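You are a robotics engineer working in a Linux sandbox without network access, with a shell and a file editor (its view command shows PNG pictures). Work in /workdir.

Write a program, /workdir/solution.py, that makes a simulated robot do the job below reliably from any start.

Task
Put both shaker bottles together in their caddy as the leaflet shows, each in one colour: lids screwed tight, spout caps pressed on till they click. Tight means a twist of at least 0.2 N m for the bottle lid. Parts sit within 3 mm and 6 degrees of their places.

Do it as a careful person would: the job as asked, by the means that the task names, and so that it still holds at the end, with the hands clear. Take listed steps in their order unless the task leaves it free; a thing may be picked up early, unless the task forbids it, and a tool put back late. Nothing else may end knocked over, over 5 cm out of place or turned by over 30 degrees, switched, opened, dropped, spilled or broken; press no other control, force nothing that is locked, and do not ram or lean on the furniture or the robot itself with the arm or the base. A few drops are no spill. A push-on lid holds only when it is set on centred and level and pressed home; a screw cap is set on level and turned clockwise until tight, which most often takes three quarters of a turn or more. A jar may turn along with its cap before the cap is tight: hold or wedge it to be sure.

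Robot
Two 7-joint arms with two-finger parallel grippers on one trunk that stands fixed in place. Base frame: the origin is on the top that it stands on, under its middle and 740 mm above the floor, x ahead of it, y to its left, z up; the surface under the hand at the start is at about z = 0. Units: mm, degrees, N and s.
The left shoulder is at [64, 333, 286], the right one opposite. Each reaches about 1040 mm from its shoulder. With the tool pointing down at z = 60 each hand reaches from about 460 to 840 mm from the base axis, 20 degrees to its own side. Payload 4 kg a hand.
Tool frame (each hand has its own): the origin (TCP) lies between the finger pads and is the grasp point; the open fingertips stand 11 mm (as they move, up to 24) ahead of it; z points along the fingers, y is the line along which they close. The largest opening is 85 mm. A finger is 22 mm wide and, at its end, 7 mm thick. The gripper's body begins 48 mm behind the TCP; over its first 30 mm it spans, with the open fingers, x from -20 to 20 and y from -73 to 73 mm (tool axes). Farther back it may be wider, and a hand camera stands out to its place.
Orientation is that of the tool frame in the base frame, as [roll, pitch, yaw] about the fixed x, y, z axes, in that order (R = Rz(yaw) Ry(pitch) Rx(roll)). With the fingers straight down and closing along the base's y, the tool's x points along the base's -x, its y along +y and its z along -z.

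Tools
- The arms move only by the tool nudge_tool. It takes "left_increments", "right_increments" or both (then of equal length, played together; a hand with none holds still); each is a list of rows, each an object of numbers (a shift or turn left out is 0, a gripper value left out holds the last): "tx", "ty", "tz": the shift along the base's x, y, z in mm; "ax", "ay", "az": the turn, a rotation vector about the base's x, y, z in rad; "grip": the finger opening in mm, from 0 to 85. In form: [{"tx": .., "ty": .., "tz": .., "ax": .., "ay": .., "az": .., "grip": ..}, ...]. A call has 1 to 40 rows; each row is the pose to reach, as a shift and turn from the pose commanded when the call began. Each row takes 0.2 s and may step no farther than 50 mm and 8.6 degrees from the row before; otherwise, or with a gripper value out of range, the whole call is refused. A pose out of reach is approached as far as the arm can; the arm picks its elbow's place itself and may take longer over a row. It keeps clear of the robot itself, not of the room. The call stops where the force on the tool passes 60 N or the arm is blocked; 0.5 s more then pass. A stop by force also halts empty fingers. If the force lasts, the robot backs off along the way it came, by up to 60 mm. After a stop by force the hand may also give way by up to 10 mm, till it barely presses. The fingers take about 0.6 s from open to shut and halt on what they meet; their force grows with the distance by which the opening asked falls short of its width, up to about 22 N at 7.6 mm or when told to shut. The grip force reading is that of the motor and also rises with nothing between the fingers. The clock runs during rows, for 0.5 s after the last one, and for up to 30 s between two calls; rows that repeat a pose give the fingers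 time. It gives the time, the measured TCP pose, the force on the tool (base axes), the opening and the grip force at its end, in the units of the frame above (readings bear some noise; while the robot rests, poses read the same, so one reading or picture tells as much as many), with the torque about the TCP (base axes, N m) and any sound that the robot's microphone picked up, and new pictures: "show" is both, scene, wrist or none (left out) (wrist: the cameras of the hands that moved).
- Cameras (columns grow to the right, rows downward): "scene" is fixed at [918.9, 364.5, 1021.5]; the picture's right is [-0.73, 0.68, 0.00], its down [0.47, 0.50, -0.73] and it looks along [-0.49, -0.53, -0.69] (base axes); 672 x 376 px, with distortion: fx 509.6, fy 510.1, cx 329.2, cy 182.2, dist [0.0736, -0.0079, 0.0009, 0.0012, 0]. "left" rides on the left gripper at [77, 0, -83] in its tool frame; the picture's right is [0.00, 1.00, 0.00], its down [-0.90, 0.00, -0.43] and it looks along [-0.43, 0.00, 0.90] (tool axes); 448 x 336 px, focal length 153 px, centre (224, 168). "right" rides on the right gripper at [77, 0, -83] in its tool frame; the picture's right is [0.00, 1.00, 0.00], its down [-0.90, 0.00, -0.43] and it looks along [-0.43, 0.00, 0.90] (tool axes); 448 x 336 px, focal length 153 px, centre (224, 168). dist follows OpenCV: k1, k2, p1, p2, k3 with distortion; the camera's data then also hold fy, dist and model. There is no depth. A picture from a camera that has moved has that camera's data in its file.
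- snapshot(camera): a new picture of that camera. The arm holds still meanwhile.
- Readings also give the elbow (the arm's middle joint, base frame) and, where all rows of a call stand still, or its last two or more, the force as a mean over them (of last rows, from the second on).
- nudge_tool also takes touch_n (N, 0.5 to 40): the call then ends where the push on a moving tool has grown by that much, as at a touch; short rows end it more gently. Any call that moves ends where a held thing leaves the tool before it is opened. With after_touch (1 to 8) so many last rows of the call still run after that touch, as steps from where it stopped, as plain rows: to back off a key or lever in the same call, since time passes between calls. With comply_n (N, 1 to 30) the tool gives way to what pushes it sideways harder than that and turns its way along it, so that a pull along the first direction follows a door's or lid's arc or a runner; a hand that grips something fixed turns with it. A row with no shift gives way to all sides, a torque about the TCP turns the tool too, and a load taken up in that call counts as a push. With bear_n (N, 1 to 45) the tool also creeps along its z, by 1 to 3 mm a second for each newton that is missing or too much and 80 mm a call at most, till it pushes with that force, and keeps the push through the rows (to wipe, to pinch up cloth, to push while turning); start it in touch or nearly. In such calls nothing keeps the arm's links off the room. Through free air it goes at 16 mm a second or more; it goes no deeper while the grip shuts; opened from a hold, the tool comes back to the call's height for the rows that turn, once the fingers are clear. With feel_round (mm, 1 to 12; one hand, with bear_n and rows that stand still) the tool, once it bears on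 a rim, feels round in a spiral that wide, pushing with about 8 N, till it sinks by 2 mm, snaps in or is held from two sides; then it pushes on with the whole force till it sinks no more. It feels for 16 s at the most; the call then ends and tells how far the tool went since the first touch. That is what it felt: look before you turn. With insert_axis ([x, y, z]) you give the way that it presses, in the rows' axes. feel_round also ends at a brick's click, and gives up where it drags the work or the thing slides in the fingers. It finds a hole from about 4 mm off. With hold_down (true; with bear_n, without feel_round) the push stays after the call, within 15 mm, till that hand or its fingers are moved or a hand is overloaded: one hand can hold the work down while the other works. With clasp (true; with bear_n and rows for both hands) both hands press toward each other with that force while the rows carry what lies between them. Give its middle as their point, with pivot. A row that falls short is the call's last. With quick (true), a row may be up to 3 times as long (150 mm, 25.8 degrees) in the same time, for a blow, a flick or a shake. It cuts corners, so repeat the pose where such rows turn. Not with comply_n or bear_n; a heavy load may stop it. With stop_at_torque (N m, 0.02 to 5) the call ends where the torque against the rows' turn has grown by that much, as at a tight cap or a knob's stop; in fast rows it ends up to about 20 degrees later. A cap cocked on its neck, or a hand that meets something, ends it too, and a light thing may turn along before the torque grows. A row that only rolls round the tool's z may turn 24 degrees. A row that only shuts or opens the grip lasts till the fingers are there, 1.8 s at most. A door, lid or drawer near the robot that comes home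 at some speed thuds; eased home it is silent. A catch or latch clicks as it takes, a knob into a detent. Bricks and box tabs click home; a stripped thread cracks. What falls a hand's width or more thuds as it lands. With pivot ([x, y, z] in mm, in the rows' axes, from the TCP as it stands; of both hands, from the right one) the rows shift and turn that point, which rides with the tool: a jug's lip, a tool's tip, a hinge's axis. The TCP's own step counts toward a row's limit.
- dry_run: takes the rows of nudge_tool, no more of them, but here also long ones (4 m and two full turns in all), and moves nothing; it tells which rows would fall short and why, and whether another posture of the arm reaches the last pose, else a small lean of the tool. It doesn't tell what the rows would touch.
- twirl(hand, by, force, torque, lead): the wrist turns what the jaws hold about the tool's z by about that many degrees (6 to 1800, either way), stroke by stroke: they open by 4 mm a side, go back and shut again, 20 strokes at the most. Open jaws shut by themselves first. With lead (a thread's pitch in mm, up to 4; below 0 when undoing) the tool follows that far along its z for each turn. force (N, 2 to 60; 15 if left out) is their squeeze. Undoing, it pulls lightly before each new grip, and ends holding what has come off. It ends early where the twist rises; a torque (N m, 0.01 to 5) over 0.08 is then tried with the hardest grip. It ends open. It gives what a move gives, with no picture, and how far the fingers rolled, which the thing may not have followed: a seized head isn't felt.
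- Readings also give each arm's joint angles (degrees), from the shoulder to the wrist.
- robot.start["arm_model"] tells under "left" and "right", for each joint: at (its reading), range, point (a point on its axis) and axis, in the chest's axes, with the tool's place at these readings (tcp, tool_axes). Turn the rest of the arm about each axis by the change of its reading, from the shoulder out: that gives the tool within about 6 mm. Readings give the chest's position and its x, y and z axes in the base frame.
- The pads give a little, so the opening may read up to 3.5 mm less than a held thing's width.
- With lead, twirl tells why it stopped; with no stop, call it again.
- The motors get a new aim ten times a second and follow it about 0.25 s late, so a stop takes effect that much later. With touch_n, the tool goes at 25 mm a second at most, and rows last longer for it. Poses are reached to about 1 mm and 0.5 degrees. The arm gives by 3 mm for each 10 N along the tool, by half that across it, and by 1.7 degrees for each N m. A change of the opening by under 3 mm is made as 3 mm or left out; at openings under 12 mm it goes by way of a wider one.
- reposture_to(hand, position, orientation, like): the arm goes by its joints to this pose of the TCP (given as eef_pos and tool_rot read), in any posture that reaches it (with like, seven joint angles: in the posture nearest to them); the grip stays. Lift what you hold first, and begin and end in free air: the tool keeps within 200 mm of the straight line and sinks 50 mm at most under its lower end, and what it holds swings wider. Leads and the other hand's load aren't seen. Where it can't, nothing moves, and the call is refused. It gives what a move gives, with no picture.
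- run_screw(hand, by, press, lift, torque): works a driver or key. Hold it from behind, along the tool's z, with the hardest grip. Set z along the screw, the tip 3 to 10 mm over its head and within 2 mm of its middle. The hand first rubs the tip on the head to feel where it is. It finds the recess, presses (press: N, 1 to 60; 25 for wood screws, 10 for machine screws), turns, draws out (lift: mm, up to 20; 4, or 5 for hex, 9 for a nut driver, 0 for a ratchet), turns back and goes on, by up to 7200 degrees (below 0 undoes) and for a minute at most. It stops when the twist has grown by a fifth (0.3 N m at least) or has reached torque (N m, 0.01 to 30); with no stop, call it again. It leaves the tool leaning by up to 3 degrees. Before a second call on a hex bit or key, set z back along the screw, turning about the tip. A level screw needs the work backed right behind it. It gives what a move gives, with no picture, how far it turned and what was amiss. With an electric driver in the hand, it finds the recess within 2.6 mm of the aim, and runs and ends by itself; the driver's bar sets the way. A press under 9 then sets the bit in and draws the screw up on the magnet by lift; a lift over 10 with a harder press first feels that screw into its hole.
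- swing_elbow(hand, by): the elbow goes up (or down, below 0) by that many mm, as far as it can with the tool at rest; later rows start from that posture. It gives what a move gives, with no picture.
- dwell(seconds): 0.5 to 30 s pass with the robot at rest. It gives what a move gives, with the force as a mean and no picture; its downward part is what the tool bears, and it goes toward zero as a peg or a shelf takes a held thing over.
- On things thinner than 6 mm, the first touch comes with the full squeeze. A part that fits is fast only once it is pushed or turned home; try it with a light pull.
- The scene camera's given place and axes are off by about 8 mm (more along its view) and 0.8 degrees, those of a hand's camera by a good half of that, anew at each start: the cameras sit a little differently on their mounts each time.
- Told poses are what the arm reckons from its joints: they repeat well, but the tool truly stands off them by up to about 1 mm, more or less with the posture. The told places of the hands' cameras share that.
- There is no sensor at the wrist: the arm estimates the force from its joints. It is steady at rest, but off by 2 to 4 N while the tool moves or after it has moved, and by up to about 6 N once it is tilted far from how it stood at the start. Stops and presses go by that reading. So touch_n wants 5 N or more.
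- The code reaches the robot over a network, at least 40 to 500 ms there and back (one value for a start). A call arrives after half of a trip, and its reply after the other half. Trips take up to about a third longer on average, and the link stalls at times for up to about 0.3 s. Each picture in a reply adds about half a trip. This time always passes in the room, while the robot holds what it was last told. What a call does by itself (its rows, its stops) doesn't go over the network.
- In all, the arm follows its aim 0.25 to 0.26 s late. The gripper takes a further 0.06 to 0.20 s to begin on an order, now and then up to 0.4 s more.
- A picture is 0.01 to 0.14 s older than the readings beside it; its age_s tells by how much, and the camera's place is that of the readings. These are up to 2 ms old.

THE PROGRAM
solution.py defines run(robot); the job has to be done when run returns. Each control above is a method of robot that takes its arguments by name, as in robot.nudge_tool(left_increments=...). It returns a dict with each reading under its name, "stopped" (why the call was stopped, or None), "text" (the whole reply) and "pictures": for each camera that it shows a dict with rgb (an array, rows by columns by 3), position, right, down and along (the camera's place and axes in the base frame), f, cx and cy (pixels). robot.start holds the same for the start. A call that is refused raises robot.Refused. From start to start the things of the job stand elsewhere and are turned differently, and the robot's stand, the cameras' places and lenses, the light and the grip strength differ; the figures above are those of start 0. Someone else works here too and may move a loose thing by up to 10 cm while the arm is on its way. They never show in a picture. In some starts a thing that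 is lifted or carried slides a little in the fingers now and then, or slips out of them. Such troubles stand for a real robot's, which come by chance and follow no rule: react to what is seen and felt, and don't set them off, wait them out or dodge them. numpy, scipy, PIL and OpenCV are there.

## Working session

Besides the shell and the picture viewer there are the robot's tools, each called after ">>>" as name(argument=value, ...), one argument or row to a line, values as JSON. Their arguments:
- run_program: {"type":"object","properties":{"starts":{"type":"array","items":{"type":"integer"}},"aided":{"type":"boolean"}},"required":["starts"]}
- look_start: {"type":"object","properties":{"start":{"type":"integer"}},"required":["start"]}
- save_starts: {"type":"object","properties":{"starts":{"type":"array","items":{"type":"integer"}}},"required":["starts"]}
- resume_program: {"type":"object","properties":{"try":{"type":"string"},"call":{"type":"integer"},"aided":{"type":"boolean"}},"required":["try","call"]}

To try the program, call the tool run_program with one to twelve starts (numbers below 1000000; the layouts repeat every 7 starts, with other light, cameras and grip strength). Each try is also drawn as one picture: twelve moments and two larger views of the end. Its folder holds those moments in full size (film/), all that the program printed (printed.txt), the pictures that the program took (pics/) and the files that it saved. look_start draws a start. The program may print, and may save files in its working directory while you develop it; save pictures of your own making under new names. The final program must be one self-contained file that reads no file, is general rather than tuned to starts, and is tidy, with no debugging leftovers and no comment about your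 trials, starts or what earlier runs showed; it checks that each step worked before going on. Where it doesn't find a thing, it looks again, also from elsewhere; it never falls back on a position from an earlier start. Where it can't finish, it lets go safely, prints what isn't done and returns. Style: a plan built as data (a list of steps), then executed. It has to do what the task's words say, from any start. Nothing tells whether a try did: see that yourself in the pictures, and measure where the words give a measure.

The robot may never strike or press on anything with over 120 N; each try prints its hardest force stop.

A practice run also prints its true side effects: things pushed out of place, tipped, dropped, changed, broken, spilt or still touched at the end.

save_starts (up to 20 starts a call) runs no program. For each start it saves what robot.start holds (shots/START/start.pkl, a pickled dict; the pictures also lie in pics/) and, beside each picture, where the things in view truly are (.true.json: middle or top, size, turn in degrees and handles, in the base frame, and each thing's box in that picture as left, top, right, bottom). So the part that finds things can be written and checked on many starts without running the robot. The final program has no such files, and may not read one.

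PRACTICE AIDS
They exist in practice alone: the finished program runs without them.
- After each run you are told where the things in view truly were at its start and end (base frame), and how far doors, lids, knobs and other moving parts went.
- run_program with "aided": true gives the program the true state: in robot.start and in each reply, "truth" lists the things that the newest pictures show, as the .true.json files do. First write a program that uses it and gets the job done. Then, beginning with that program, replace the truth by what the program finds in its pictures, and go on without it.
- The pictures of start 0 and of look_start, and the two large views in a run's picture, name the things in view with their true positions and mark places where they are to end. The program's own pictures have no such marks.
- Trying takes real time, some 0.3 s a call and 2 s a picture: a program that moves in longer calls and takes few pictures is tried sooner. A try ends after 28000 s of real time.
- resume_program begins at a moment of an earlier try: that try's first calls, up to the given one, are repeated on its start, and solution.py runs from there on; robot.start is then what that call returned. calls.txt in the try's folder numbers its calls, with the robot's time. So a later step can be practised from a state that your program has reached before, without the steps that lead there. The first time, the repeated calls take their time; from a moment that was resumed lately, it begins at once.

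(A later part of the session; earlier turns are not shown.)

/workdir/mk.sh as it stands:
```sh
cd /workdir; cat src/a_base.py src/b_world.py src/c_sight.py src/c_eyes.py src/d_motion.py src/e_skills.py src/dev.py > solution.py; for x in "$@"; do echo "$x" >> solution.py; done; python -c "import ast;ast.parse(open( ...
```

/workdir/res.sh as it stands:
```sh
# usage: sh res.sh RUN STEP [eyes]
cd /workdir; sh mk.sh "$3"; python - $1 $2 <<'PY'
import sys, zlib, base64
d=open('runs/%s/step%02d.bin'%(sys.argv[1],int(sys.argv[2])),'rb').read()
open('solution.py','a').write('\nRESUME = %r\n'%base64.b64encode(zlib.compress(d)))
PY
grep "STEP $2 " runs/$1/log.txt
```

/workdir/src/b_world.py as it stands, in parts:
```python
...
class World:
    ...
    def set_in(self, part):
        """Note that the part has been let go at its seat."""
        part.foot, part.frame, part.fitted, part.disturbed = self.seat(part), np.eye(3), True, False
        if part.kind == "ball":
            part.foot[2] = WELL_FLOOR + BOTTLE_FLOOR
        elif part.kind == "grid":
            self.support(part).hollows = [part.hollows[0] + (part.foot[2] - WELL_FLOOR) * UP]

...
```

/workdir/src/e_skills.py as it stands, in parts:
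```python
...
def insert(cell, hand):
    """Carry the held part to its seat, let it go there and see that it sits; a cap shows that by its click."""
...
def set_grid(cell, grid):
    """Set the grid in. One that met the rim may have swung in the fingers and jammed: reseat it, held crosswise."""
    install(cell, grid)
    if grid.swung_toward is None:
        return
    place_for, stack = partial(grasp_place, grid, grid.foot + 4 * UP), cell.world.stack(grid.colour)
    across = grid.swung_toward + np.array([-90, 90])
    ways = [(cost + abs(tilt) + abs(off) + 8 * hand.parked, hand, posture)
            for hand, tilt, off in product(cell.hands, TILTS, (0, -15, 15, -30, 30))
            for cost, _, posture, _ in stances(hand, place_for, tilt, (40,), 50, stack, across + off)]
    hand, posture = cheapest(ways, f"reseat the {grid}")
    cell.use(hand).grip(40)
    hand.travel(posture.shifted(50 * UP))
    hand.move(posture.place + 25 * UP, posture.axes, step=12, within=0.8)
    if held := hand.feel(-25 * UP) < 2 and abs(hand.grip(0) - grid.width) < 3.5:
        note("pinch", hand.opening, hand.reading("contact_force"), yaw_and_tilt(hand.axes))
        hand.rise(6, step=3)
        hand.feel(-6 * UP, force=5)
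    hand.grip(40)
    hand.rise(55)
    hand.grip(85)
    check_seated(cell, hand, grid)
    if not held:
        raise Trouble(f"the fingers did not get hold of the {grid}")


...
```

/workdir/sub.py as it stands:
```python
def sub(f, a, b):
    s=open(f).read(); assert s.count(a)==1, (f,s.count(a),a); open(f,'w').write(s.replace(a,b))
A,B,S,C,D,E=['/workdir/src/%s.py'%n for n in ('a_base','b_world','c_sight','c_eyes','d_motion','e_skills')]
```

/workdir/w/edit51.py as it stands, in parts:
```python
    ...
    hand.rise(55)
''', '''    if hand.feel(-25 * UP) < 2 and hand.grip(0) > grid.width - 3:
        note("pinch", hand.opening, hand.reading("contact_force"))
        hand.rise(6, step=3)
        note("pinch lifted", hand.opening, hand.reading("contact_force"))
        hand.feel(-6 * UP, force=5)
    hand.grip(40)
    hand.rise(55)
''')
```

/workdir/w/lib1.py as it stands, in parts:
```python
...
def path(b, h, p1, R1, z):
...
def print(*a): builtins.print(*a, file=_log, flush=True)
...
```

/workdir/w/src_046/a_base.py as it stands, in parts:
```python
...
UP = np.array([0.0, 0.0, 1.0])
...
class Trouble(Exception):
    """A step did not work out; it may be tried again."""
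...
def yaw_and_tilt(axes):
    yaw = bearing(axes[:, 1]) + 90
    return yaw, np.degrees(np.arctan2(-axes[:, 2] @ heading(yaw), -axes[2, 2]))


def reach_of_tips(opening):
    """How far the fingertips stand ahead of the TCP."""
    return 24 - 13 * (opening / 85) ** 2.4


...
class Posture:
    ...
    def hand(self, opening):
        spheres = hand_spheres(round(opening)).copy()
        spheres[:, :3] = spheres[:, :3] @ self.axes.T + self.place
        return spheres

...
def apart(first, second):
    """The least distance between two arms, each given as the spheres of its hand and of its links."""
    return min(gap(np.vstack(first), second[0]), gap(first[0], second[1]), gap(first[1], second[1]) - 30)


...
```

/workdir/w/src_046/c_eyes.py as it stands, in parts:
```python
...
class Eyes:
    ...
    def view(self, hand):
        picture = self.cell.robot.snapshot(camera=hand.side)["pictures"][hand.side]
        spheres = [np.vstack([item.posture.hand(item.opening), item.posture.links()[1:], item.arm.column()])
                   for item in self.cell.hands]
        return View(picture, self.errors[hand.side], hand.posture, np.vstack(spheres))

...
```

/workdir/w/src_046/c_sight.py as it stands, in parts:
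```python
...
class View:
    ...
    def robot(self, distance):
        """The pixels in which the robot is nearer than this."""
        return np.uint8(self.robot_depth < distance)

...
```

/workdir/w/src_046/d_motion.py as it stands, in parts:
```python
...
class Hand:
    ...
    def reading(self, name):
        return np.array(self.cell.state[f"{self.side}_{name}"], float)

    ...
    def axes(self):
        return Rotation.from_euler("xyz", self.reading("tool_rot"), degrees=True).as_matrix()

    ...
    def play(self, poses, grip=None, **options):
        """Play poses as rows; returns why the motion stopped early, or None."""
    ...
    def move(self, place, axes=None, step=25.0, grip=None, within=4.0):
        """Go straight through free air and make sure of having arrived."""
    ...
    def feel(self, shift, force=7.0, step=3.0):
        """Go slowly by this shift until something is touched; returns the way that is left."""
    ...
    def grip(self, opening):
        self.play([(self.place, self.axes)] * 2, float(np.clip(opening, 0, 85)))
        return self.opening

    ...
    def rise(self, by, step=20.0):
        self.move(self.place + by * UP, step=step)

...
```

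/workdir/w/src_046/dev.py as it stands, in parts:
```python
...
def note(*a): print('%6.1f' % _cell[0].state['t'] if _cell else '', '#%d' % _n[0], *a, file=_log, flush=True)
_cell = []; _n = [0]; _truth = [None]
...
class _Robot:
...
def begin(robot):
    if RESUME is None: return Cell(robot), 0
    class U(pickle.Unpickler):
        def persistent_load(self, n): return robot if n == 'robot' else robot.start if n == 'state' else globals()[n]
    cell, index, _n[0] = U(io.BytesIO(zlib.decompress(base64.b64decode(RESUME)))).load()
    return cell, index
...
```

```bash
cd /workdir && cat > w/edit53.py <<'EOF'
import sys; sys.path.insert(0, '/workdir')
from sub import *
sub(E, '''    if held := hand.feel(-25 * UP) < 2 and abs(hand.grip(0) - grid.width) < 3.5:
        note("pinch", hand.opening, hand.reading("contact_force"), yaw_and_tilt(hand.axes))
        hand.rise(6, step=3)
        hand.feel(-6 * UP, force=5)
    hand.grip(40)
''', '''    if hand.feel(-25 * UP) < 2 and hand.grip(0) > grid.width - 3:
        note("pinch", hand.opening, hand.reading("contact_force"), yaw_and_tilt(hand.axes))
        hand.rise(6, step=3)
        hand.feel(-6 * UP, force=5)
    # A knob that still leans keeps the fingers apart.
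    level = grid.width - 3 < hand.opening < grid.width + 0.6
    note("pinch end", hand.opening)
    hand.grip(40)
''')
sub(E, '''    if not held:
        raise Trouble(f"the fingers did not get hold of the {grid}")''', '''    if not level:
        raise Trouble(f"the {grid} does not lie level")''')
EOF
python w/edit53.py; cat > w/jam2.txt <<'EOF'
def run(robot):
    cell, first = begin(_Robot(robot)); _cell[:] = [cell]
    grid = cell.world.parts['grid', 'teal']; cell.world.set_in(grid); grid.swung_toward = -15
    cell.hands[1].parked = True; cell.hands[0].parked = False
    for cell.failures in range(1, 5):
        try:
            set_grid(cell, grid); break
        except Trouble as t: note('TROUBLE', t)
    print(''.join(l[:170].rstrip() + '\n' for l in open('log.txt') if '   . ' not in l))
EOF
sh res.sh 052_start138 6 "$(cat w/jam2.txt)"; sed -n '/#236 /,/#241 /p' runs/052_start138/log.txt | cut -c1-150
```

```text
 381.9 #211 STEP 6 set_grid teal grid
 426.6 #236    . nud r 2 [228.8, -367.4, 167.3] [-15.   8.] F [-0.5, 0.9, -0.1] w 10.8 q [ 15   0  29 138   0  50  -2]   
 427.7 #237    . nud r 2 [227.8, -367.8, 170.7] [-15.   8.] F [-0.2, 1.1, -1.1] w 10.8 q [ 15  -1  28 138   0  51  -2]   
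 429.8 #238    . nud r 11 [228.4, -368.0, 158.9] [-15.   8.] F [-0.8, 2.6, 1.2] w 10.8 q [ 14   1  29 139  -1  48   0] {'touch_n': 7.0} stopped in row
 431.6 #239    . nud r 7 [228.1, -367.5, 151.8] [-15.   8.] F [-0.4, 0.6, -0.6] w 10.8 q [ 14   2  29 140  -2  46   1] {'touch_n': 7.0} stopped in row
 432.9 #240    . nud r 4 [228.4, -367.8, 151.6] [-15.   8.] F [-0.1, 1.6, 2.8] w 10.8 q [ 14   2  29 140  -2  46   1] {'touch_n': 7.0} stopped in row 
 432.9 #240 lower teal grid [0. 0. 0.] short 2.0
 434.4 #241    . nud r 2 [227.9, -367.4, 151.6] [-15.   8.] F [-1.0, 1.7, 0.5] w 16.7 q [ 14   2  29 140  -2  46   1]   
```

>>> resume_program(
  try="052_start138",
  call=264,
  aided=true,
)

```text
start 138: the program ran to its end; ended at 519 s after 28 calls; force stops 0; side effects: none; picture: runs/053_start138/film.png
truly, at the start (base frame, mm): bottle caddy middle [214.0, -319.0, 17.0], turned 102.0 degrees; shaker bottle middle [230.0, -545.0, 62.0], turned 90.0 degrees; mixing ball middle [340.0, -545.0, 18.0], turned 90.0 degrees; strainer grid middle [293.0, 5.0, 17.0], turned 90.0 degrees; shaker bottle middle [230.0, -635.0, 52.0], turned 90.0 degrees; mixing ball middle [340.0, -635.0, 18.0], turned 90.0 degrees; strainer grid middle [293.0, 95.0, 17.0], turned 90.0 degrees; bottle lid middle [208.0, 94.0, 22.0], turned 90.0 degrees; spout cap middle [368.0, 95.0, 12.0], turned 90.0 degrees; bottle lid middle [208.0, 4.0, 22.0], turned 90.0 degrees; spout cap middle [368.0, 5.0, 12.0], turned 90.0 degrees; bottle lid tray middle [283.0, 50.0, 8.0], turned 90.0 degrees; bottle tray middle [280.0, -590.0, 8.0], turned 90.0 degrees; napkin middle [99.0, -907.0, 18.0], its own corners [[134.0, -861.0, 1.0], [184.0, -929.0, 15.0], [70.0, -1008.0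, 1.0], [-18.0, -797.0, 1.0]], 32% lying open
truly, at the end (base frame, mm): bottle caddy middle [215.0, -319.0, 17.0], turned 103.0 degrees; shaker bottle middle [227.0, -368.0, 68.0], turned 136.0 degrees; mixing ball middle [208.0, -276.0, 29.0], turned 160.0 degrees; strainer grid middle [226.0, -368.0, 125.0], turned 17.0 degrees; shaker bottle middle [204.0, -269.0, 58.0], turned -179.0 degrees; mixing ball middle [218.0, -366.0, 29.0], turned 119.0 degrees; strainer grid middle [204.0, -270.0, 105.0], turned 53.0 degrees; bottle lid middle [208.0, 94.0, 22.0], turned 90.0 degrees; spout cap middle [368.0, 95.0, 12.0], turned 90.0 degrees; bottle lid middle [208.0, 4.0, 22.0], turned 90.0 degrees; spout cap middle [368.0, 5.0, 12.0], turned 90.0 degrees; bottle tray middle [280.0, -590.0, 8.0], turned 90.0 degrees; shaker leaflet middle [-106.0, -289.0, 133.0], turned 92.0 degrees; napkin middle [99.0, -907.0, 18.0], its own corners [[134.0, -861.0, 1.0], [184.0, -929.0, 15.0], [70.0, -1008.0, 1.0], [-18.0, -797.0, 1.0]], 32% lying open; bottle lid tray middle [283.0, 50.0, 8.0], turned 90.0 degrees
 485.4 #217 pinch 12.0 [-0.6 -1.   1.3] (np.float64(255.18573709244166), np.float64(-8.200024388372325))
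 488.3 #219 pinch end 12.0
 496.2 #225 look teal grid 0.55 1.0 [ 1.1 -1.   0. ]
 496.2 #225 LOOK True teal grid err [-1.2  1.3 -2.5] tilt 12/0.0
 496.2 #225 TROUBLE the teal grid does not lie level
 507.5 #231 pinch 12.0 [-0.3  0.7  1.4] (np.float64(255.05876626649126), np.float64(-7.900211832208879))
 510.6 #233 pinch end 11.2
 518.5 #239 look teal grid 0.67 1.0 [0.6 0.3 0. ]
 518.5 #239 LOOK True teal grid err [-0.2  1.3 -0.5] tilt 0/0.0
```

```bash
cd /workdir && cp w/final_046.py solution.py
```

```text
(no output)
```

```bash
cd /workdir && python final.py && cp solution.py w/final_054.py && diff w/final_046.py solution.py; grep -n "note(\|checkpoint\|truth\|open(" solution.py
```

```text
1695 lines; longest 120
276a277,278
>     swung_toward = None
> 
1418a1421,1422
>         if short > 1:
>             part.swung_toward = yaw
1431c1435
<     cell.heard = ""
---
>     cell.heard, part.swung_toward = "", None
1464a1469,1495
> def set_grid(cell, grid):
>     """Set the grid in. One that met the rim may have swung in the fingers and jammed: reseat it, held crosswise."""
>     install(cell, grid)
>     if grid.swung_toward is None:
>         return
>     place_for, stack = partial(grasp_place, grid, grid.foot + 4 * UP), cell.world.stack(grid.colour)
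>     across = grid.swung_toward + np.array([-90, 90])
>     ways = [(cost + abs(tilt) + abs(off) + 8 * hand.parked, hand, posture)
>             for hand, tilt, off in product(cell.hands, TILTS, (0, -15, 15, -30, 30))
>             for cost, _, posture, _ in stances(hand, place_for, tilt, (40,), 50, stack, across + off)]
>     hand, posture = cheapest(ways, f"reseat the {grid}")
>     cell.use(hand).grip(40)
>     hand.travel(posture.shifted(50 * UP))
>     hand.move(posture.place + 25 * UP, posture.axes, step=12, within=0.8)
>     if hand.feel(-25 * UP) < 2 and hand.grip(0) > grid.width - 3:
>         hand.rise(6, step=3)
>         hand.feel(-6 * UP, force=5)
>     # A knob that still leans keeps the fingers apart.
>     level = grid.width - 3 < hand.opening < grid.width + 0.6
>     hand.grip(40)
>     hand.rise(55)
>     hand.grip(85)
>     check_seated(cell, hand, grid)
>     if not level:
>         raise Trouble(f"the {grid} does not lie level")
> 
> 
1632c1663
<     ("set the strainer grids in", install, "grid"),
---
>     ("set the strainer grids in", set_grid, "grid"),
```

>>> run_program(
  starts=[142,143,144,145,146,147,148,149,150,151,152,153],
)

```text
start 142: the program ran to its end; ended at 987 s after 621 calls; force stops 0; side effects: none; picture: runs/054_start142/film.png
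truly, at the start (base frame, mm): bottle caddy middle [205.0, -377.0, 17.0], turned -94.0 degrees; shaker bottle middle [229.0, -118.0, 62.0], turned -90.0 degrees; mixing ball middle [119.0, -118.0, 18.0], turned -90.0 degrees; strainer grid middle [161.0, -660.0, 17.0], turned -96.0 degrees; shaker bottle middle [229.0, -28.0, 52.0], turned -90.0 degrees; mixing ball middle [119.0, -28.0, 18.0], turned -90.0 degrees; strainer grid middle [151.0, -750.0, 17.0], turned -96.0 degrees; bottle lid middle [235.0, -759.0, 22.0], turned -96.0 degrees; spout cap middle [76.0, -741.0, 12.0], turned -96.0 degrees; bottle lid middle [245.0, -670.0, 22.0], turned -96.0 degrees; spout cap middle [86.0, -652.0, 12.0], turned -96.0 degrees; shaker leaflet middle [479.0, -355.0, 133.0], turned -85.0 degrees; bottle lid tray middle [166.0, -706.0, 8.0], turned -96.0 degrees; bottle tray middle [179.0, -73.0, 8.0], turned -90.0 degrees; napkin middle [351.0, 257.0, 18.0], its own corners [[315.0, 211.0, 1.0], [265.0, 279.0, 15.0], [380.0, 358.0, 1.0], [467.0, 148.0, 1.0]], 32% lying open
truly, at the end (base frame, mm): bottle caddy middle [205.0, -378.0, 17.0], turned -94.0 degrees; shaker bottle middle [208.0, -329.0, 68.0], turned -107.0 degrees; shaker bottle middle [202.0, -428.0, 58.0], turned 171.0 degrees; bottle lid middle [208.0, -329.0, 132.0], turned 144.0 degrees; spout cap middle [208.0, -329.0, 148.0], turned -6.0 degrees; bottle lid middle [202.0, -428.0, 112.0], turned 105.0 degrees; spout cap middle [202.0, -428.0, 128.0], turned -51.0 degrees; napkin middle [351.0, 257.0, 18.0], its own corners [[315.0, 211.0, 1.0], [265.0, 279.0, 15.0], [380.0, 358.0, 1.0], [467.0, 148.0, 1.0]], 32% lying open; bottle lid tray middle [166.0, -706.0, 8.0], turned -96.0 degrees
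Both shakers stand assembled in the caddy.

start 143: the program ran to its end; ended at 917 s after 603 calls; force stops 0; side effects: none; picture: runs/054_start143/film.png
truly, at the start (base frame, mm): bottle caddy middle [222.0, -382.0, 17.0], turned 127.0 degrees; shaker bottle middle [180.0, -595.0, 62.0], turned 90.0 degrees; mixing ball middle [290.0, -595.0, 18.0], turned 90.0 degrees; strainer grid middle [237.0, -48.0, 17.0], turned 103.0 degrees; shaker bottle middle [180.0, -685.0, 52.0], turned 90.0 degrees; mixing ball middle [290.0, -685.0, 18.0], turned 90.0 degrees; strainer grid middle [218.0, 40.0, 17.0], turned 103.0 degrees; bottle lid middle [135.0, 21.0, 22.0], turned 103.0 degrees; spout cap middle [291.0, 56.0, 12.0], turned 103.0 degrees; bottle lid middle [155.0, -67.0, 22.0], turned 103.0 degrees; spout cap middle [311.0, -32.0, 12.0], turned 103.0 degrees; bottle tray middle [230.0, -640.0, 8.0], turned 90.0 degrees; bottle lid tray middle [218.0, -7.0, 8.0], turned 103.0 degrees; napkin middle [49.0, -957.0, 18.0], its own corners [[85.0, -911.0, 1.0], [134.0, -979.0, 15.0], [20.0, -1058.0, 1.0], [-67.0, -847.0, 1.0]], 32% lying open
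truly, at the end (base frame, mm): bottle caddy middle [221.0, -382.0, 17.0], turned 127.0 degrees; shaker bottle middle [251.0, -423.0, 68.0], turned 127.0 degrees; mixing ball middle [187.0, -342.0, 29.0], turned 121.0 degrees; strainer grid middle [251.0, -423.0, 125.0], turned 0.0 degrees; shaker bottle middle [189.0, -343.0, 58.0], turned 152.0 degrees; strainer grid middle [190.0, -342.0, 105.0], turned 16.0 degrees; bottle lid middle [251.0, -423.0, 132.0], turned 172.0 degrees; spout cap middle [251.0, -423.0, 148.0], turned 12.0 degrees; bottle lid middle [189.0, -343.0, 112.0], turned -166.0 degrees; spout cap middle [189.0, -343.0, 128.0], turned 43.0 degrees; bottle tray middle [230.0, -640.0, 8.0], turned 90.0 degrees; napkin middle [49.0, -957.0, 18.0], its own corners [[85.0, -911.0, 1.0], [134.0, -979.0, 15.0], [20.0, -1058.0, 1.0], [-67.0, -847.0, 1.0]], 32% lying open
Both shakers stand assembled in the caddy.

start 144: the program ran to its end; ended at 961 s after 609 calls; force stops 0; side effects: none; picture: runs/054_start144/film.png
truly, at the start (base frame, mm): bottle caddy middle [195.0, -352.0, 17.0], turned 99.0 degrees; shaker bottle middle [172.0, -587.0, 62.0], turned 93.0 degrees; mixing ball middle [282.0, -582.0, 18.0], turned 93.0 degrees; strainer grid middle [227.0, -61.0, 17.0], turned 87.0 degrees; shaker bottle middle [176.0, -677.0, 52.0], turned 93.0 degrees; mixing ball middle [286.0, -672.0, 18.0], turned 93.0 degrees; strainer grid middle [232.0, 29.0, 17.0], turned 87.0 degrees; bottle lid middle [147.0, 33.0, 22.0], turned 87.0 degrees; spout cap middle [307.0, 24.0, 12.0], turned 87.0 degrees; bottle lid middle [143.0, -57.0, 22.0], turned 87.0 degrees; spout cap middle [302.0, -65.0, 12.0], turned 87.0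 degrees; bottle lid tray middle [220.0, -16.0, 8.0], turned 87.0 degrees; bottle tray middle [224.0, -629.0, 8.0], turned 93.0 degrees
truly, at the end (base frame, mm): bottle caddy middle [196.0, -351.0, 17.0], turned 99.0 degrees; shaker bottle middle [205.0, -401.0, 68.0], turned 133.0 degrees; mixing ball middle [190.0, -304.0, 29.0], turned 152.0 degrees; shaker bottle middle [187.0, -303.0, 58.0], turned -178.0 degrees; strainer grid middle [187.0, -303.0, 105.0], turned 70.0 degrees; bottle lid middle [205.0, -401.0, 132.0], turned 159.0 degrees; spout cap middle [205.0, -401.0, 148.0], turned 12.0 degrees; bottle lid middle [187.0, -303.0, 112.0], turned -64.0 degrees; spout cap middle [187.0, -303.0, 128.0], turned 72.0 degrees; bottle tray middle [224.0, -629.0, 8.0], turned 93.0 degrees; napkin middle [49.0, -957.0, 18.0], its own corners [[84.0, -911.0, 1.0], [134.0, -979.0, 15.0], [20.0, -1058.0, 1.0], [-68.0, -847.0, 1.0]], 32% lying open
Both shakers stand assembled in the caddy.

start 145: the program ran to its end; ended at 988 s after 635 calls; force stops 0; side effects: none; picture: runs/054_start145/film.png
truly, at the start (base frame, mm): bottle caddy middle [214.0, -319.0, 17.0], turned 102.0 degrees; shaker bottle middle [230.0, -545.0, 62.0], turned 90.0 degrees; mixing ball middle [340.0, -545.0, 18.0], turned 90.0 degrees; strainer grid middle [293.0, 5.0, 17.0], turned 90.0 degrees; shaker bottle middle [230.0, -635.0, 52.0], turned 90.0 degrees; mixing ball middle [340.0, -635.0, 18.0], turned 90.0 degrees; strainer grid middle [293.0, 95.0, 17.0], turned 90.0 degrees; bottle lid middle [208.0, 95.0, 22.0], turned 90.0 degrees; spout cap middle [368.0, 95.0, 12.0], turned 90.0 degrees; bottle lid middle [208.0, 5.0, 22.0], turned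 90.0 degrees; spout cap middle [368.0, 5.0, 12.0], turned 90.0 degrees; bottle tray middle [280.0, -590.0, 8.0], turned 90.0 degrees; bottle lid tray middle [283.0, 50.0, 8.0], turned 90.0 degrees; napkin middle [99.0, -907.0, 18.0], its own corners [[135.0, -861.0, 1.0], [184.0, -929.0, 15.0], [70.0, -1008.0, 1.0], [-17.0, -797.0, 1.0]], 32% lying open
truly, at the end (base frame, mm): bottle caddy middle [215.0, -319.0, 17.0], turned 103.0 degrees; shaker bottle middle [227.0, -368.0, 68.0], turned 132.0 degrees; mixing ball middle [204.0, -279.0, 29.0], turned 148.0 degrees; strainer grid middle [228.0, -368.0, 125.0], turned 12.0 degrees; shaker bottle middle [203.0, -271.0, 58.0], turned 172.0 degrees; strainer grid middle [202.0, -271.0, 105.0], turned 48.0 degrees; bottle lid middle [227.0, -368.0, 132.0], turned 178.0 degrees; spout cap middle [227.0, -368.0, 148.0], turned 21.0 degrees; bottle lid middle [203.0, -271.0, 112.0], turned -113.0 degrees; spout cap middle [203.0, -271.0, 128.0], turned 60.0 degrees; napkin middle [99.0, -907.0, 18.0], its own corners [[135.0, -861.0, 1.0], [184.0, -929.0, 15.0], [70.0, -1008.0, 1.0], [-17.0, -797.0, 1.0]], 32% lying open; bottle tray middle [280.0, -590.0, 8.0], turned 90.0 degrees
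Both shakers stand assembled in the caddy.

start 146: the program ran to its end; ended at 1058 s after 665 calls; force stops 0; side effects: none; picture: runs/054_start146/film.png
truly, at the start (base frame, mm): bottle caddy middle [200.0, -351.0, 17.0], turned 77.0 degrees; shaker bottle middle [172.0, -599.0, 62.0], turned 91.0 degrees; mixing ball middle [282.0, -597.0, 18.0], turned 91.0 degrees; strainer grid middle [262.0, -57.0, 17.0], turned 100.0 degrees; shaker bottle middle [173.0, -689.0, 52.0], turned 91.0 degrees; mixing ball middle [283.0, -687.0, 18.0], turned 91.0 degrees; strainer grid middle [247.0, 32.0, 17.0], turned 100.0 degrees; bottle lid middle [163.0, 17.0, 22.0], turned 100.0 degrees; spout cap middle [321.0, 44.0, 12.0], turned 100.0 degrees; bottle lid middle [179.0, -72.0, 22.0], turned 100.0 degrees; spout cap middle [336.0, -44.0, 12.0], turned 100.0 degrees; bottle tray middle [222.0, -643.0, 8.0], turned 91.0 degrees; napkin middle [49.0, -957.0, 18.0], its own corners [[84.0, -911.0, 1.0], [134.0, -979.0, 15.0], [20.0, -1058.0, 1.0], [-68.0, -847.0, 1.0]], 32% lying open; bottle lid tray middle [245.0, -15.0, 8.0], turned 100.0 degrees
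truly, at the end (base frame, mm): bottle caddy middle [199.0, -351.0, 17.0], turned 77.0 degrees; shaker bottle middle [189.0, -400.0, 68.0], turned 68.0 degrees; strainer grid middle [189.0, -400.0, 125.0], turned 22.0 degrees; shaker bottle middle [210.0, -302.0, 58.0], turned 179.0 degrees; strainer grid middle [209.0, -302.0, 105.0], turned 82.0 degrees; bottle lid middle [189.0, -400.0, 132.0], turned 173.0 degrees; spout cap middle [189.0, -400.0, 148.0], turned 10.0 degrees; bottle lid middle [210.0, -302.0, 112.0], turned -82.0 degrees; spout cap middle [210.0, -302.0, 128.0], turned 85.0 degrees; bottle tray middle [222.0, -643.0, 8.0], turned 91.0 degrees; napkin middle [49.0, -957.0, 18.0], its own corners [[84.0, -911.0, 1.0], [134.0, -979.0, 15.0], [20.0, -1058.0, 1.0], [-68.0, -847.0, 1.0]], 32% lying open
Mishap: the teal bottle has slipped out of the fingers
Both shakers stand assembled in the caddy.

start 147: the program ran to its end; ended at 971 s after 614 calls; force stops 0; side effects: none; picture: runs/054_start147/film.png
truly, at the start (base frame, mm): bottle caddy middle [205.0, -308.0, 17.0], turned 98.0 degrees; shaker bottle middle [180.0, -595.0, 62.0], turned 90.0 degrees; mixing ball middle [290.0, -595.0, 18.0], turned 90.0 degrees; strainer grid middle [240.0, -57.0, 17.0], turned 87.0 degrees; shaker bottle middle [180.0, -685.0, 52.0], turned 90.0 degrees; mixing ball middle [290.0, -685.0, 18.0], turned 90.0 degrees; strainer grid middle [244.0, 33.0, 17.0], turned 87.0 degrees; bottle lid middle [159.0, 37.0, 22.0], turned 87.0 degrees; spout cap middle [319.0, 30.0, 12.0], turned 87.0 degrees; bottle lid middle [155.0, -53.0, 22.0], turned 87.0 degrees; spout cap middle [315.0, -60.0, 12.0], turned 87.0 degrees; bottle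 lid tray middle [232.0, -12.0, 8.0], turned 87.0 degrees; bottle tray middle [230.0, -640.0, 8.0], turned 90.0 degrees; napkin middle [49.0, -957.0, 18.0], its own corners [[85.0, -911.0, 1.0], [134.0, -979.0, 15.0], [20.0, -1058.0, 1.0], [-67.0, -847.0, 1.0]], 32% lying open; shaker leaflet middle [-107.0, -367.0, 133.0], turned 89.0 degrees
truly, at the end (base frame, mm): bottle caddy middle [205.0, -307.0, 17.0], turned 98.0 degrees; shaker bottle middle [212.0, -356.0, 68.0], turned 149.0 degrees; strainer grid middle [212.0, -355.0, 125.0], turned 91.0 degrees; shaker bottle middle [197.0, -257.0, 58.0], turned -168.0 degrees; strainer grid middle [196.0, -258.0, 105.0], turned 68.0 degrees; bottle lid middle [212.0, -356.0, 132.0], turned -180.0 degrees; spout cap middle [212.0, -356.0, 148.0], turned 27.0 degrees; bottle lid middle [197.0, -257.0, 112.0], turned -95.0 degrees; spout cap middle [197.0, -257.0, 128.0], turned 72.0 degrees; bottle tray middle [230.0, -640.0, 8.0], turned 90.0 degrees; napkin middle [49.0, -957.0, 18.0], its own corners [[85.0, -911.0, 1.0], [134.0, -979.0, 15.0], [20.0, -1058.0, 1.0], [-67.0, -847.0, 1.0]], 32% lying open
Both shakers stand assembled in the caddy.

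start 148: the program ran to its end; ended at 1006 s after 637 calls; force stops 0; side effects: none; picture: runs/054_start148/film.png
truly, at the start (base frame, mm): bottle caddy middle [206.0, -323.0, 17.0], turned 103.0 degrees; shaker bottle middle [180.0, -595.0, 62.0], turned 90.0 degrees; mixing ball middle [290.0, -595.0, 18.0], turned 90.0 degrees; strainer grid middle [219.0, -52.0, 17.0], turned 91.0 degrees; shaker bottle middle [180.0, -685.0, 52.0], turned 90.0 degrees; mixing ball middle [290.0, -685.0, 18.0], turned 90.0 degrees; strainer grid middle [217.0, 38.0, 17.0], turned 91.0 degrees; bottle lid middle [132.0, 37.0, 22.0], turned 91.0 degrees; spout cap middle [292.0, 40.0, 12.0], turned 91.0 degrees; bottle lid middle [134.0, -53.0, 22.0], turned 91.0 degrees; spout cap middle [294.0, -50.0, 12.0], turned 91.0 degrees; bottle tray middle [230.0, -640.0, 8.0], turned 90.0 degrees; napkin middle [49.0, -957.0, 18.0], its own corners [[84.0, -911.0, 1.0], [134.0, -979.0, 15.0], [20.0, -1058.0, 1.0], [-68.0, -847.0, 1.0]], 32% lying open; bottle lid tray middle [208.0, -7.0, 8.0], turned 91.0 degrees
truly, at the end (base frame, mm): bottle caddy middle [207.0, -322.0, 17.0], turned 102.0 degrees; shaker bottle middle [218.0, -372.0, 68.0], turned 132.0 degrees; strainer grid middle [218.0, -372.0, 125.0], turned 0.0 degrees; shaker bottle middle [195.0, -274.0, 58.0], turned 161.0 degrees; strainer grid middle [196.0, -274.0, 105.0], turned 57.0 degrees; bottle lid middle [218.0, -372.0, 132.0], turned 178.0 degrees; spout cap middle [218.0, -372.0, 148.0], turned 16.0 degrees; bottle lid middle [195.0, -274.0, 112.0], turned -108.0 degrees; spout cap middle [195.0, -274.0, 128.0], turned 61.0 degrees; bottle tray middle [230.0, -640.0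, 8.0], turned 90.0 degrees; napkin middle [49.0, -957.0, 18.0], its own corners [[84.0, -911.0, 1.0], [134.0, -979.0, 15.0], [20.0, -1058.0, 1.0], [-68.0, -847.0, 1.0]], 32% lying open
Both shakers stand assembled in the caddy.

start 149: the program ran to its end; ended at 1083 s after 636 calls; force stops 0; side effects: none; picture: runs/054_start149/film.png
truly, at the start (base frame, mm): bottle caddy middle [205.0, -378.0, 17.0], turned -94.0 degrees; shaker bottle middle [229.0, -118.0, 62.0], turned -90.0 degrees; strainer grid middle [161.0, -660.0, 17.0], turned -96.0 degrees; shaker bottle middle [229.0, -28.0, 52.0], turned -90.0 degrees; strainer grid middle [151.0, -750.0, 17.0], turned -96.0 degrees; bottle lid middle [235.0, -759.0, 22.0], turned -96.0 degrees; spout cap middle [76.0, -741.0, 12.0], turned -96.0 degrees; bottle lid middle [245.0, -670.0, 22.0], turned -96.0 degrees; spout cap middle [86.0, -652.0, 12.0], turned -96.0 degrees; bottle lid tray middle [166.0, -706.0, 8.0], turned -96.0 degrees; shaker leaflet middle [479.0, -355.0, 133.0], turned -85.0 degrees; bottle tray middle [179.0, -73.0, 8.0], turned -90.0 degrees
truly, at the end (base frame, mm): bottle caddy middle [206.0, -378.0, 17.0], turned -93.0 degrees; shaker bottle middle [208.0, -327.0, 68.0], turned -108.0 degrees; mixing ball middle [202.0, -426.0, 29.0], turned 156.0 degrees; shaker bottle middle [204.0, -427.0, 58.0], turned 170.0 degrees; bottle lid middle [208.0, -327.0, 132.0], turned 156.0 degrees; spout cap middle [208.0, -327.0, 148.0], turned -9.0 degrees; bottle lid middle [204.0, -427.0, 112.0], turned 103.0 degrees; spout cap middle [204.0, -427.0, 128.0], turned -37.0 degrees; napkin middle [351.0, 257.0, 18.0], its own corners [[315.0, 211.0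, 1.0], [266.0, 279.0, 15.0], [380.0, 358.0, 1.0], [467.0, 147.0, 1.0]], 32% lying open; bottle lid tray middle [166.0, -706.0, 8.0], turned -96.0 degrees
Both shakers stand assembled in the caddy.

start 150: the program ran to its end; ended at 996 s after 604 calls; force stops 0; side effects: none; picture: runs/054_start150/film.png
truly, at the start (base frame, mm): bottle caddy middle [222.0, -382.0, 17.0], turned 127.0 degrees; shaker bottle middle [180.0, -595.0, 62.0], turned 90.0 degrees; mixing ball middle [290.0, -595.0, 18.0], turned 90.0 degrees; strainer grid middle [237.0, -48.0, 17.0], turned 103.0 degrees; shaker bottle middle [180.0, -685.0, 52.0], turned 90.0 degrees; mixing ball middle [290.0, -685.0, 18.0], turned 90.0 degrees; strainer grid middle [218.0, 39.0, 17.0], turned 103.0 degrees; bottle lid middle [135.0, 21.0, 22.0], turned 103.0 degrees; spout cap middle [291.0, 56.0, 12.0], turned 103.0 degrees; bottle lid middle [155.0, -67.0, 22.0], turned 103.0 degrees; spout cap middle [311.0, -32.0, 12.0], turned 103.0 degrees; bottle lid tray middle [218.0, -7.0, 8.0], turned 103.0 degrees; bottle tray middle [230.0, -640.0, 8.0], turned 90.0 degrees
truly, at the end (base frame, mm): bottle caddy middle [222.0, -382.0, 17.0], turned 128.0 degrees; shaker bottle middle [253.0, -421.0, 68.0], turned 132.0 degrees; mixing ball middle [195.0, -348.0, 29.0], turned 139.0 degrees; strainer grid middle [253.0, -422.0, 125.0], turned 15.0 degrees; shaker bottle middle [191.0, -342.0, 58.0], turned 149.0 degrees; bottle lid middle [253.0, -421.0, 132.0], turned -166.0 degrees; spout cap middle [253.0, -421.0, 148.0], turned 14.0 degrees; bottle lid middle [191.0, -342.0, 112.0], turned -153.0 degrees; spout cap middle [191.0, -342.0, 128.0], turned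 42.0 degrees; bottle tray middle [230.0, -640.0, 8.0], turned 90.0 degrees; napkin middle [49.0, -957.0, 18.0], its own corners [[84.0, -911.0, 1.0], [134.0, -979.0, 15.0], [20.0, -1058.0, 1.0], [-68.0, -847.0, 1.0]], 32% lying open
Both shakers stand assembled in the caddy.

start 151: the program ran to its end; ended at 1132 s after 620 calls; force stops 0; side effects: none; picture: runs/054_start151/film.png
truly, at the start (base frame, mm): bottle caddy middle [195.0, -352.0, 17.0], turned 99.0 degrees; shaker bottle middle [172.0, -587.0, 62.0], turned 93.0 degrees; mixing ball middle [282.0, -582.0, 18.0], turned 93.0 degrees; strainer grid middle [227.0, -61.0, 17.0], turned 87.0 degrees; shaker bottle middle [177.0, -677.0, 52.0], turned 93.0 degrees; mixing ball middle [286.0, -672.0, 18.0], turned 93.0 degrees; strainer grid middle [232.0, 29.0, 17.0], turned 87.0 degrees; bottle lid middle [147.0, 33.0, 22.0], turned 87.0 degrees; spout cap middle [307.0, 25.0, 12.0], turned 87.0 degrees; bottle lid middle [143.0, -57.0, 22.0], turned 87.0 degrees; spout cap middle [302.0, -65.0, 12.0], turned 87.0 degrees; bottle tray middle [224.0, -629.0, 8.0], turned 93.0 degrees; bottle lid tray middle [220.0, -16.0, 8.0], turned 87.0 degrees
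truly, at the end (base frame, mm): bottle caddy middle [195.0, -352.0, 17.0], turned 99.0 degrees; shaker bottle middle [203.0, -402.0, 68.0], turned 135.0 degrees; mixing ball middle [179.0, -308.0, 29.0], turned 139.0 degrees; strainer grid middle [203.0, -402.0, 125.0], turned -6.0 degrees; shaker bottle middle [186.0, -303.0, 58.0], turned -179.0 degrees; strainer grid middle [186.0, -304.0, 105.0], turned 70.0 degrees; bottle lid middle [203.0, -402.0, 132.0], turned 160.0 degrees; spout cap middle [203.0, -402.0, 148.0], turned -3.0 degrees; bottle lid middle [186.0, -304.0, 112.0], turned -65.0 degrees; spout cap middle [186.0, -304.0, 128.0], turned 69.0 degrees; bottle tray middle [224.0, -629.0, 8.0], turned 93.0 degrees; napkin middle [49.0, -957.0, 18.0], its own corners [[85.0, -911.0, 1.0], [134.0, -979.0, 15.0], [20.0, -1058.0, 1.0], [-67.0, -847.0, 1.0]], 32% lying open
Both shakers stand assembled in the caddy.

start 152: the program ran to its end; ended at 1356 s after 680 calls; force stops 0; side effects: none; picture: runs/054_start152/film.png
truly, at the start (base frame, mm): bottle caddy middle [214.0, -319.0, 17.0], turned 102.0 degrees; shaker bottle middle [230.0, -545.0, 62.0], turned 90.0 degrees; mixing ball middle [340.0, -545.0, 18.0], turned 90.0 degrees; strainer grid middle [293.0, 5.0, 17.0], turned 90.0 degrees; shaker bottle middle [230.0, -635.0, 52.0], turned 90.0 degrees; mixing ball middle [340.0, -635.0, 18.0], turned 90.0 degrees; strainer grid middle [293.0, 95.0, 17.0], turned 90.0 degrees; bottle lid middle [208.0, 94.0, 22.0], turned 90.0 degrees; spout cap middle [368.0, 95.0, 12.0], turned 90.0 degrees; bottle lid middle [208.0, 4.0, 22.0], turned 90.0 degrees; spout cap middle [368.0, 5.0, 12.0], turned 90.0 degrees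; bottle lid tray middle [283.0, 50.0, 8.0], turned 90.0 degrees; bottle tray middle [280.0, -590.0, 8.0], turned 90.0 degrees; napkin middle [99.0, -907.0, 18.0], its own corners [[134.0, -861.0, 1.0], [184.0, -929.0, 15.0], [70.0, -1008.0, 1.0], [-18.0, -797.0, 1.0]], 32% lying open
truly, at the end (base frame, mm): bottle caddy middle [215.0, -319.0, 17.0], turned 102.0 degrees; shaker bottle middle [227.0, -368.0, 68.0], turned 138.0 degrees; mixing ball middle [206.0, -279.0, 29.0], turned 153.0 degrees; strainer grid middle [227.0, -368.0, 125.0], turned 13.0 degrees; shaker bottle middle [203.0, -271.0, 58.0], turned -109.0 degrees; strainer grid middle [204.0, -271.0, 105.0], turned 56.0 degrees; bottle lid middle [227.0, -368.0, 132.0], turned -179.0 degrees; spout cap middle [227.0, -368.0, 149.0], turned 15.0 degrees; bottle lid middle [203.0, -271.0, 112.0], turned -108.0 degrees; spout cap middle [203.0, -271.0, 128.0], turned 60.0 degrees; napkin middle [99.0, -907.0, 18.0], its own corners [[134.0, -861.0, 1.0], [184.0, -929.0, 15.0], [70.0, -1008.0, 1.0], [-18.0, -797.0, 1.0]], 32% lying open; bottle tray middle [280.0, -590.0, 8.0], turned 90.0 degrees
Mishap: the yellow bottle has slipped out of the fingers
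Both shakers stand assembled in the caddy.

start 153: the program ran to its end; ended at 1217 s after 651 calls; force stops 0; side effects: none; picture: runs/054_start153/film.png
truly, at the start (base frame, mm): bottle caddy middle [200.0, -351.0, 17.0], turned 77.0 degrees; shaker bottle middle [172.0, -599.0, 62.0], turned 91.0 degrees; mixing ball middle [282.0, -597.0, 18.0], turned 91.0 degrees; strainer grid middle [262.0, -57.0, 17.0], turned 100.0 degrees; shaker bottle middle [173.0, -689.0, 52.0], turned 91.0 degrees; mixing ball middle [283.0, -687.0, 18.0], turned 91.0 degrees; strainer grid middle [247.0, 32.0, 17.0], turned 100.0 degrees; bottle lid middle [163.0, 17.0, 22.0], turned 100.0 degrees; spout cap middle [321.0, 45.0, 12.0], turned 100.0 degrees; bottle lid middle [179.0, -72.0, 22.0], turned 100.0 degrees; spout cap middle [336.0, -44.0, 12.0], turned 100.0 degrees; bottle tray middle [222.0, -643.0, 8.0], turned 91.0 degrees; bottle lid tray middle [245.0, -14.0, 8.0], turned 100.0 degrees; napkin middle [49.0, -957.0, 18.0], its own corners [[85.0, -911.0, 1.0], [134.0, -979.0, 15.0], [20.0, -1058.0, 1.0], [-67.0, -847.0, 1.0]], 32% lying open
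truly, at the end (base frame, mm): bottle caddy middle [201.0, -350.0, 17.0], turned 77.0 degrees; shaker bottle middle [190.0, -399.0, 68.0], turned 133.0 degrees; strainer grid middle [190.0, -399.0, 125.0], turned 22.0 degrees; shaker bottle middle [212.0, -302.0, 58.0], turned 151.0 degrees; strainer grid middle [212.0, -301.0, 105.0], turned 70.0 degrees; bottle lid middle [190.0, -399.0, 132.0], turned 172.0 degrees; spout cap middle [190.0, -399.0, 148.0], turned 11.0 degrees; bottle lid middle [212.0, -302.0, 112.0], turned -95.0 degrees; spout cap middle [212.0, -302.0, 128.0], turned 84.0 degrees; bottle tray middle [222.0, -643.0, 8.0], turned 91.0 degrees; napkin middle [49.0, -957.0, 18.0], its own corners [[85.0, -911.0, 1.0], [134.0, -979.0, 15.0], [20.0, -1058.0, 1.0], [-67.0, -847.0, 1.0]], 32% lying open
Both shakers stand assembled in the caddy.
```

```bash
cd /workdir && ls runs/054_start152 runs/054_start152/film; tail -45 runs/054_start152/calls.txt | tr '\n' ';'; echo; ls runs/054_start152/pics | tail -8; cat runs/054_start152/printed.txt; grep -h "press \|TRUE lid" runs/045_start12[45]/log.txt | cut -c1-140 | grep -B2 press
```

```text
runs/054_start152:
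calls.txt
film
film.png
pics
printed.txt
solution.py

runs/054_start152/film:
00_0s.png
01_42s.png
02_106s.png
03_156s.png
04_220s.png
05_312s.png
06_483s.png
07_665s.png
08_819s.png
09_959s.png
10_1182s.png
11_1356s.png
634 1267.7 s nudge_tool;635 1269.5 s nudge_tool;636 1271.0 s nudge_tool;637 1272.9 s nudge_tool;638 1276.0 s reposture_to;639 1278.8 s reposture_to;640 1280.2 s nudge_tool;641 1281.8 s nudge_tool;642 1284.8 s reposture_to;643 1287.6 s reposture_to;644 1290.1 s reposture_to;645 1292.6 s reposture_to;646 1294.2 s nudge_tool;647 1294.8 s snapshot;648 1297.1 s nudge_tool;649 1297.5 s snapshot;650 1299.1 s nudge_tool;651 1301.5 s nudge_tool;652 1303.3 s nudge_tool;653 1305.1 s nudge_tool;654 1312.2 s nudge_tool;655 1313.5 s nudge_tool;656 1313.9 s snapshot;657 1315.8 s nudge_tool;658 1317.8 s nudge_tool;659 1319.1 s nudge_tool;660 1320.5 s nudge_tool;661 1323.0 s nudge_tool;662 1324.5 s nudge_tool;663 1326.0 s nudge_tool;664 1327.8 s nudge_tool;665 1329.6 s nudge_tool;666 1332.2 s reposture_to;667 1333.5 s nudge_tool;668 1335.7 s nudge_tool;669 1338.0 s nudge_tool;670 1340.0 s nudge_tool;671 1341.5 s nudge_tool;672 1344.1 s nudge_tool;673 1345.9 s nudge_tool;674 1347.2 s nudge_tool;675 1349.1 s nudge_tool;676 1352.0 s reposture_to;677 1354.8 s reposture_to;678 1356.2 s nudge_tool;
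678_left.json
678_left.png
707_right.json
707_right.png
709_right.json
709_right.png
717_right.json
717_right.png
Mishap: the yellow bottle has slipped out of the fingers
Both shakers stand assembled in the caddy.
 873.4 #548 TRUE lid 114.5 yaw 178.0 tilt 0
 879.5 #554 TRUE lid 114.5 yaw 179.0 tilt 0
 898.1 #563 STEP 9 press yellow cap
 952.0 #596 press 20 [ 204.8 -270.5  159.6] [-1.1  3.3 20.1] snap
 956.0 #599 STEP 10 press teal cap
1012.3 #632 press 20 [ 230.1 -367.2  180.3] [-1.9 -0.2 19.4] 
1014.5 #633 press 32 [ 230.2 -367.6  179.1] [-4.8  0.7 32.3] snap
--
 911.1 #572 TRUE lid 114.5 yaw 172.0 tilt 0
 919.6 #580 TRUE lid 114.5 yaw 170.0 tilt 1
 939.1 #590 STEP 9 press yellow cap
 995.9 #627 press 20 [ 209.9 -304.4  160.6] [-1.8  1.8 20.7] 
 998.1 #628 press 32 [ 209.7 -305.5  159.9] [-1.   6.2 30.5] snap
1002.2 #631 STEP 10 press teal cap
1057.7 #664 press 20 [ 184.7 -398.8  180.8] [-1.3  1.3 20.2] 
1059.9 #665 press 32 [ 184.9 -398.5  180.3] [-4.1  1.4 33. ] snap
```

View /workdir/runs/054_start152/film.png

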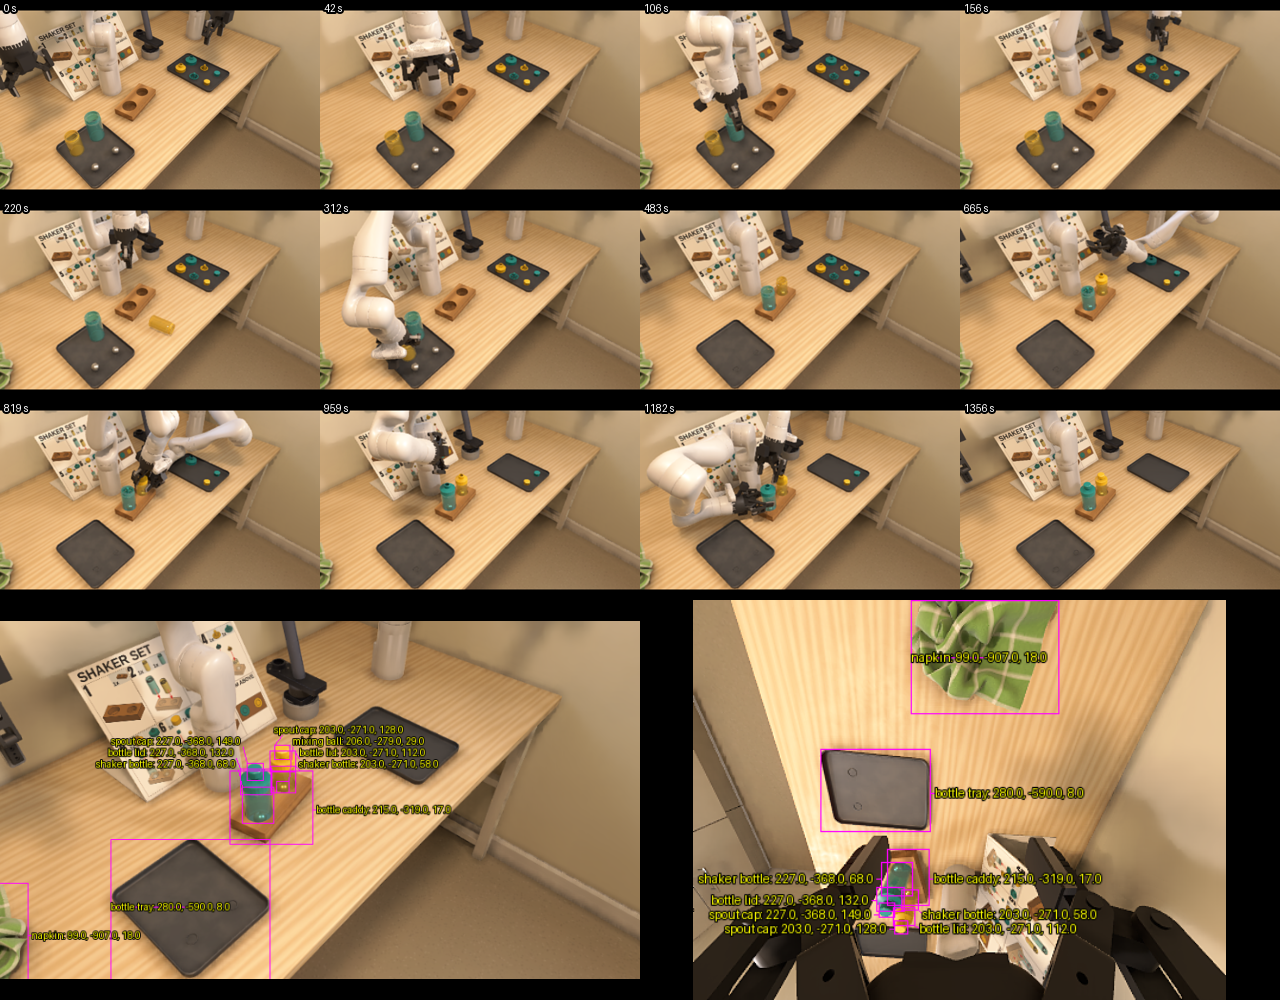

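```bash
cd /workdir && cat > w/recheck.txt <<'EOF'
def run(robot):
    cell, first = begin(_Robot(robot)); _cell[:] = [cell]
    print('heard in this call:', robot.start.get('heard'))
    for hand in cell.hands: print(hand.side, hand.place, hand.opening, yaw_and_tilt(hand.axes), hand.reading('contact_force'))
    hand = min(cell.hands, key=lambda h: h.place[2]); start = hand.place
    def show(tag):
        cell.eyes.view(hand); print(tag, [(t['name'], t['centre'], t['tilt'], t['foot_top_z']) for t in _truth[0] if t['name'] in ('spout cap', 'bottle lid')])
    show('before')
    hand.grip(0); axes = hand.axes
    edge = 9 * axes[:, 0] * -np.sign(round(axes[2, 0], 2))
    place = np.array([227, -368, 156.5]) - reach_of_tips(0) * axes[:, 2] - edge
    hand.move(np.r_[place[:2], start[2]], axes); hand.move(place + 8 * UP, axes, step=10, within=0.7)
    print('left', hand.feel(-14 * UP), hand.place)
    for force in (20, 32, 45):
        hand.play([(hand.place, hand.axes)] * 8, bear_n=force); print(force, hand.place, hand.reading('contact_force'), 'heard:', repr(cell.heard))
    hand.rise(55); hand.grip(85); show('after')
EOF
sh mk.sh "$(cat w/recheck.txt)"; tail -9 runs/054_start152/calls.txt
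```

```text
670 1340.0 s nudge_tool
671 1341.5 s nudge_tool
672 1344.1 s nudge_tool
673 1345.9 s nudge_tool
674 1347.2 s nudge_tool
675 1349.1 s nudge_tool
676 1352.0 s reposture_to
677 1354.8 s reposture_to
678 1356.2 s nudge_tool
```

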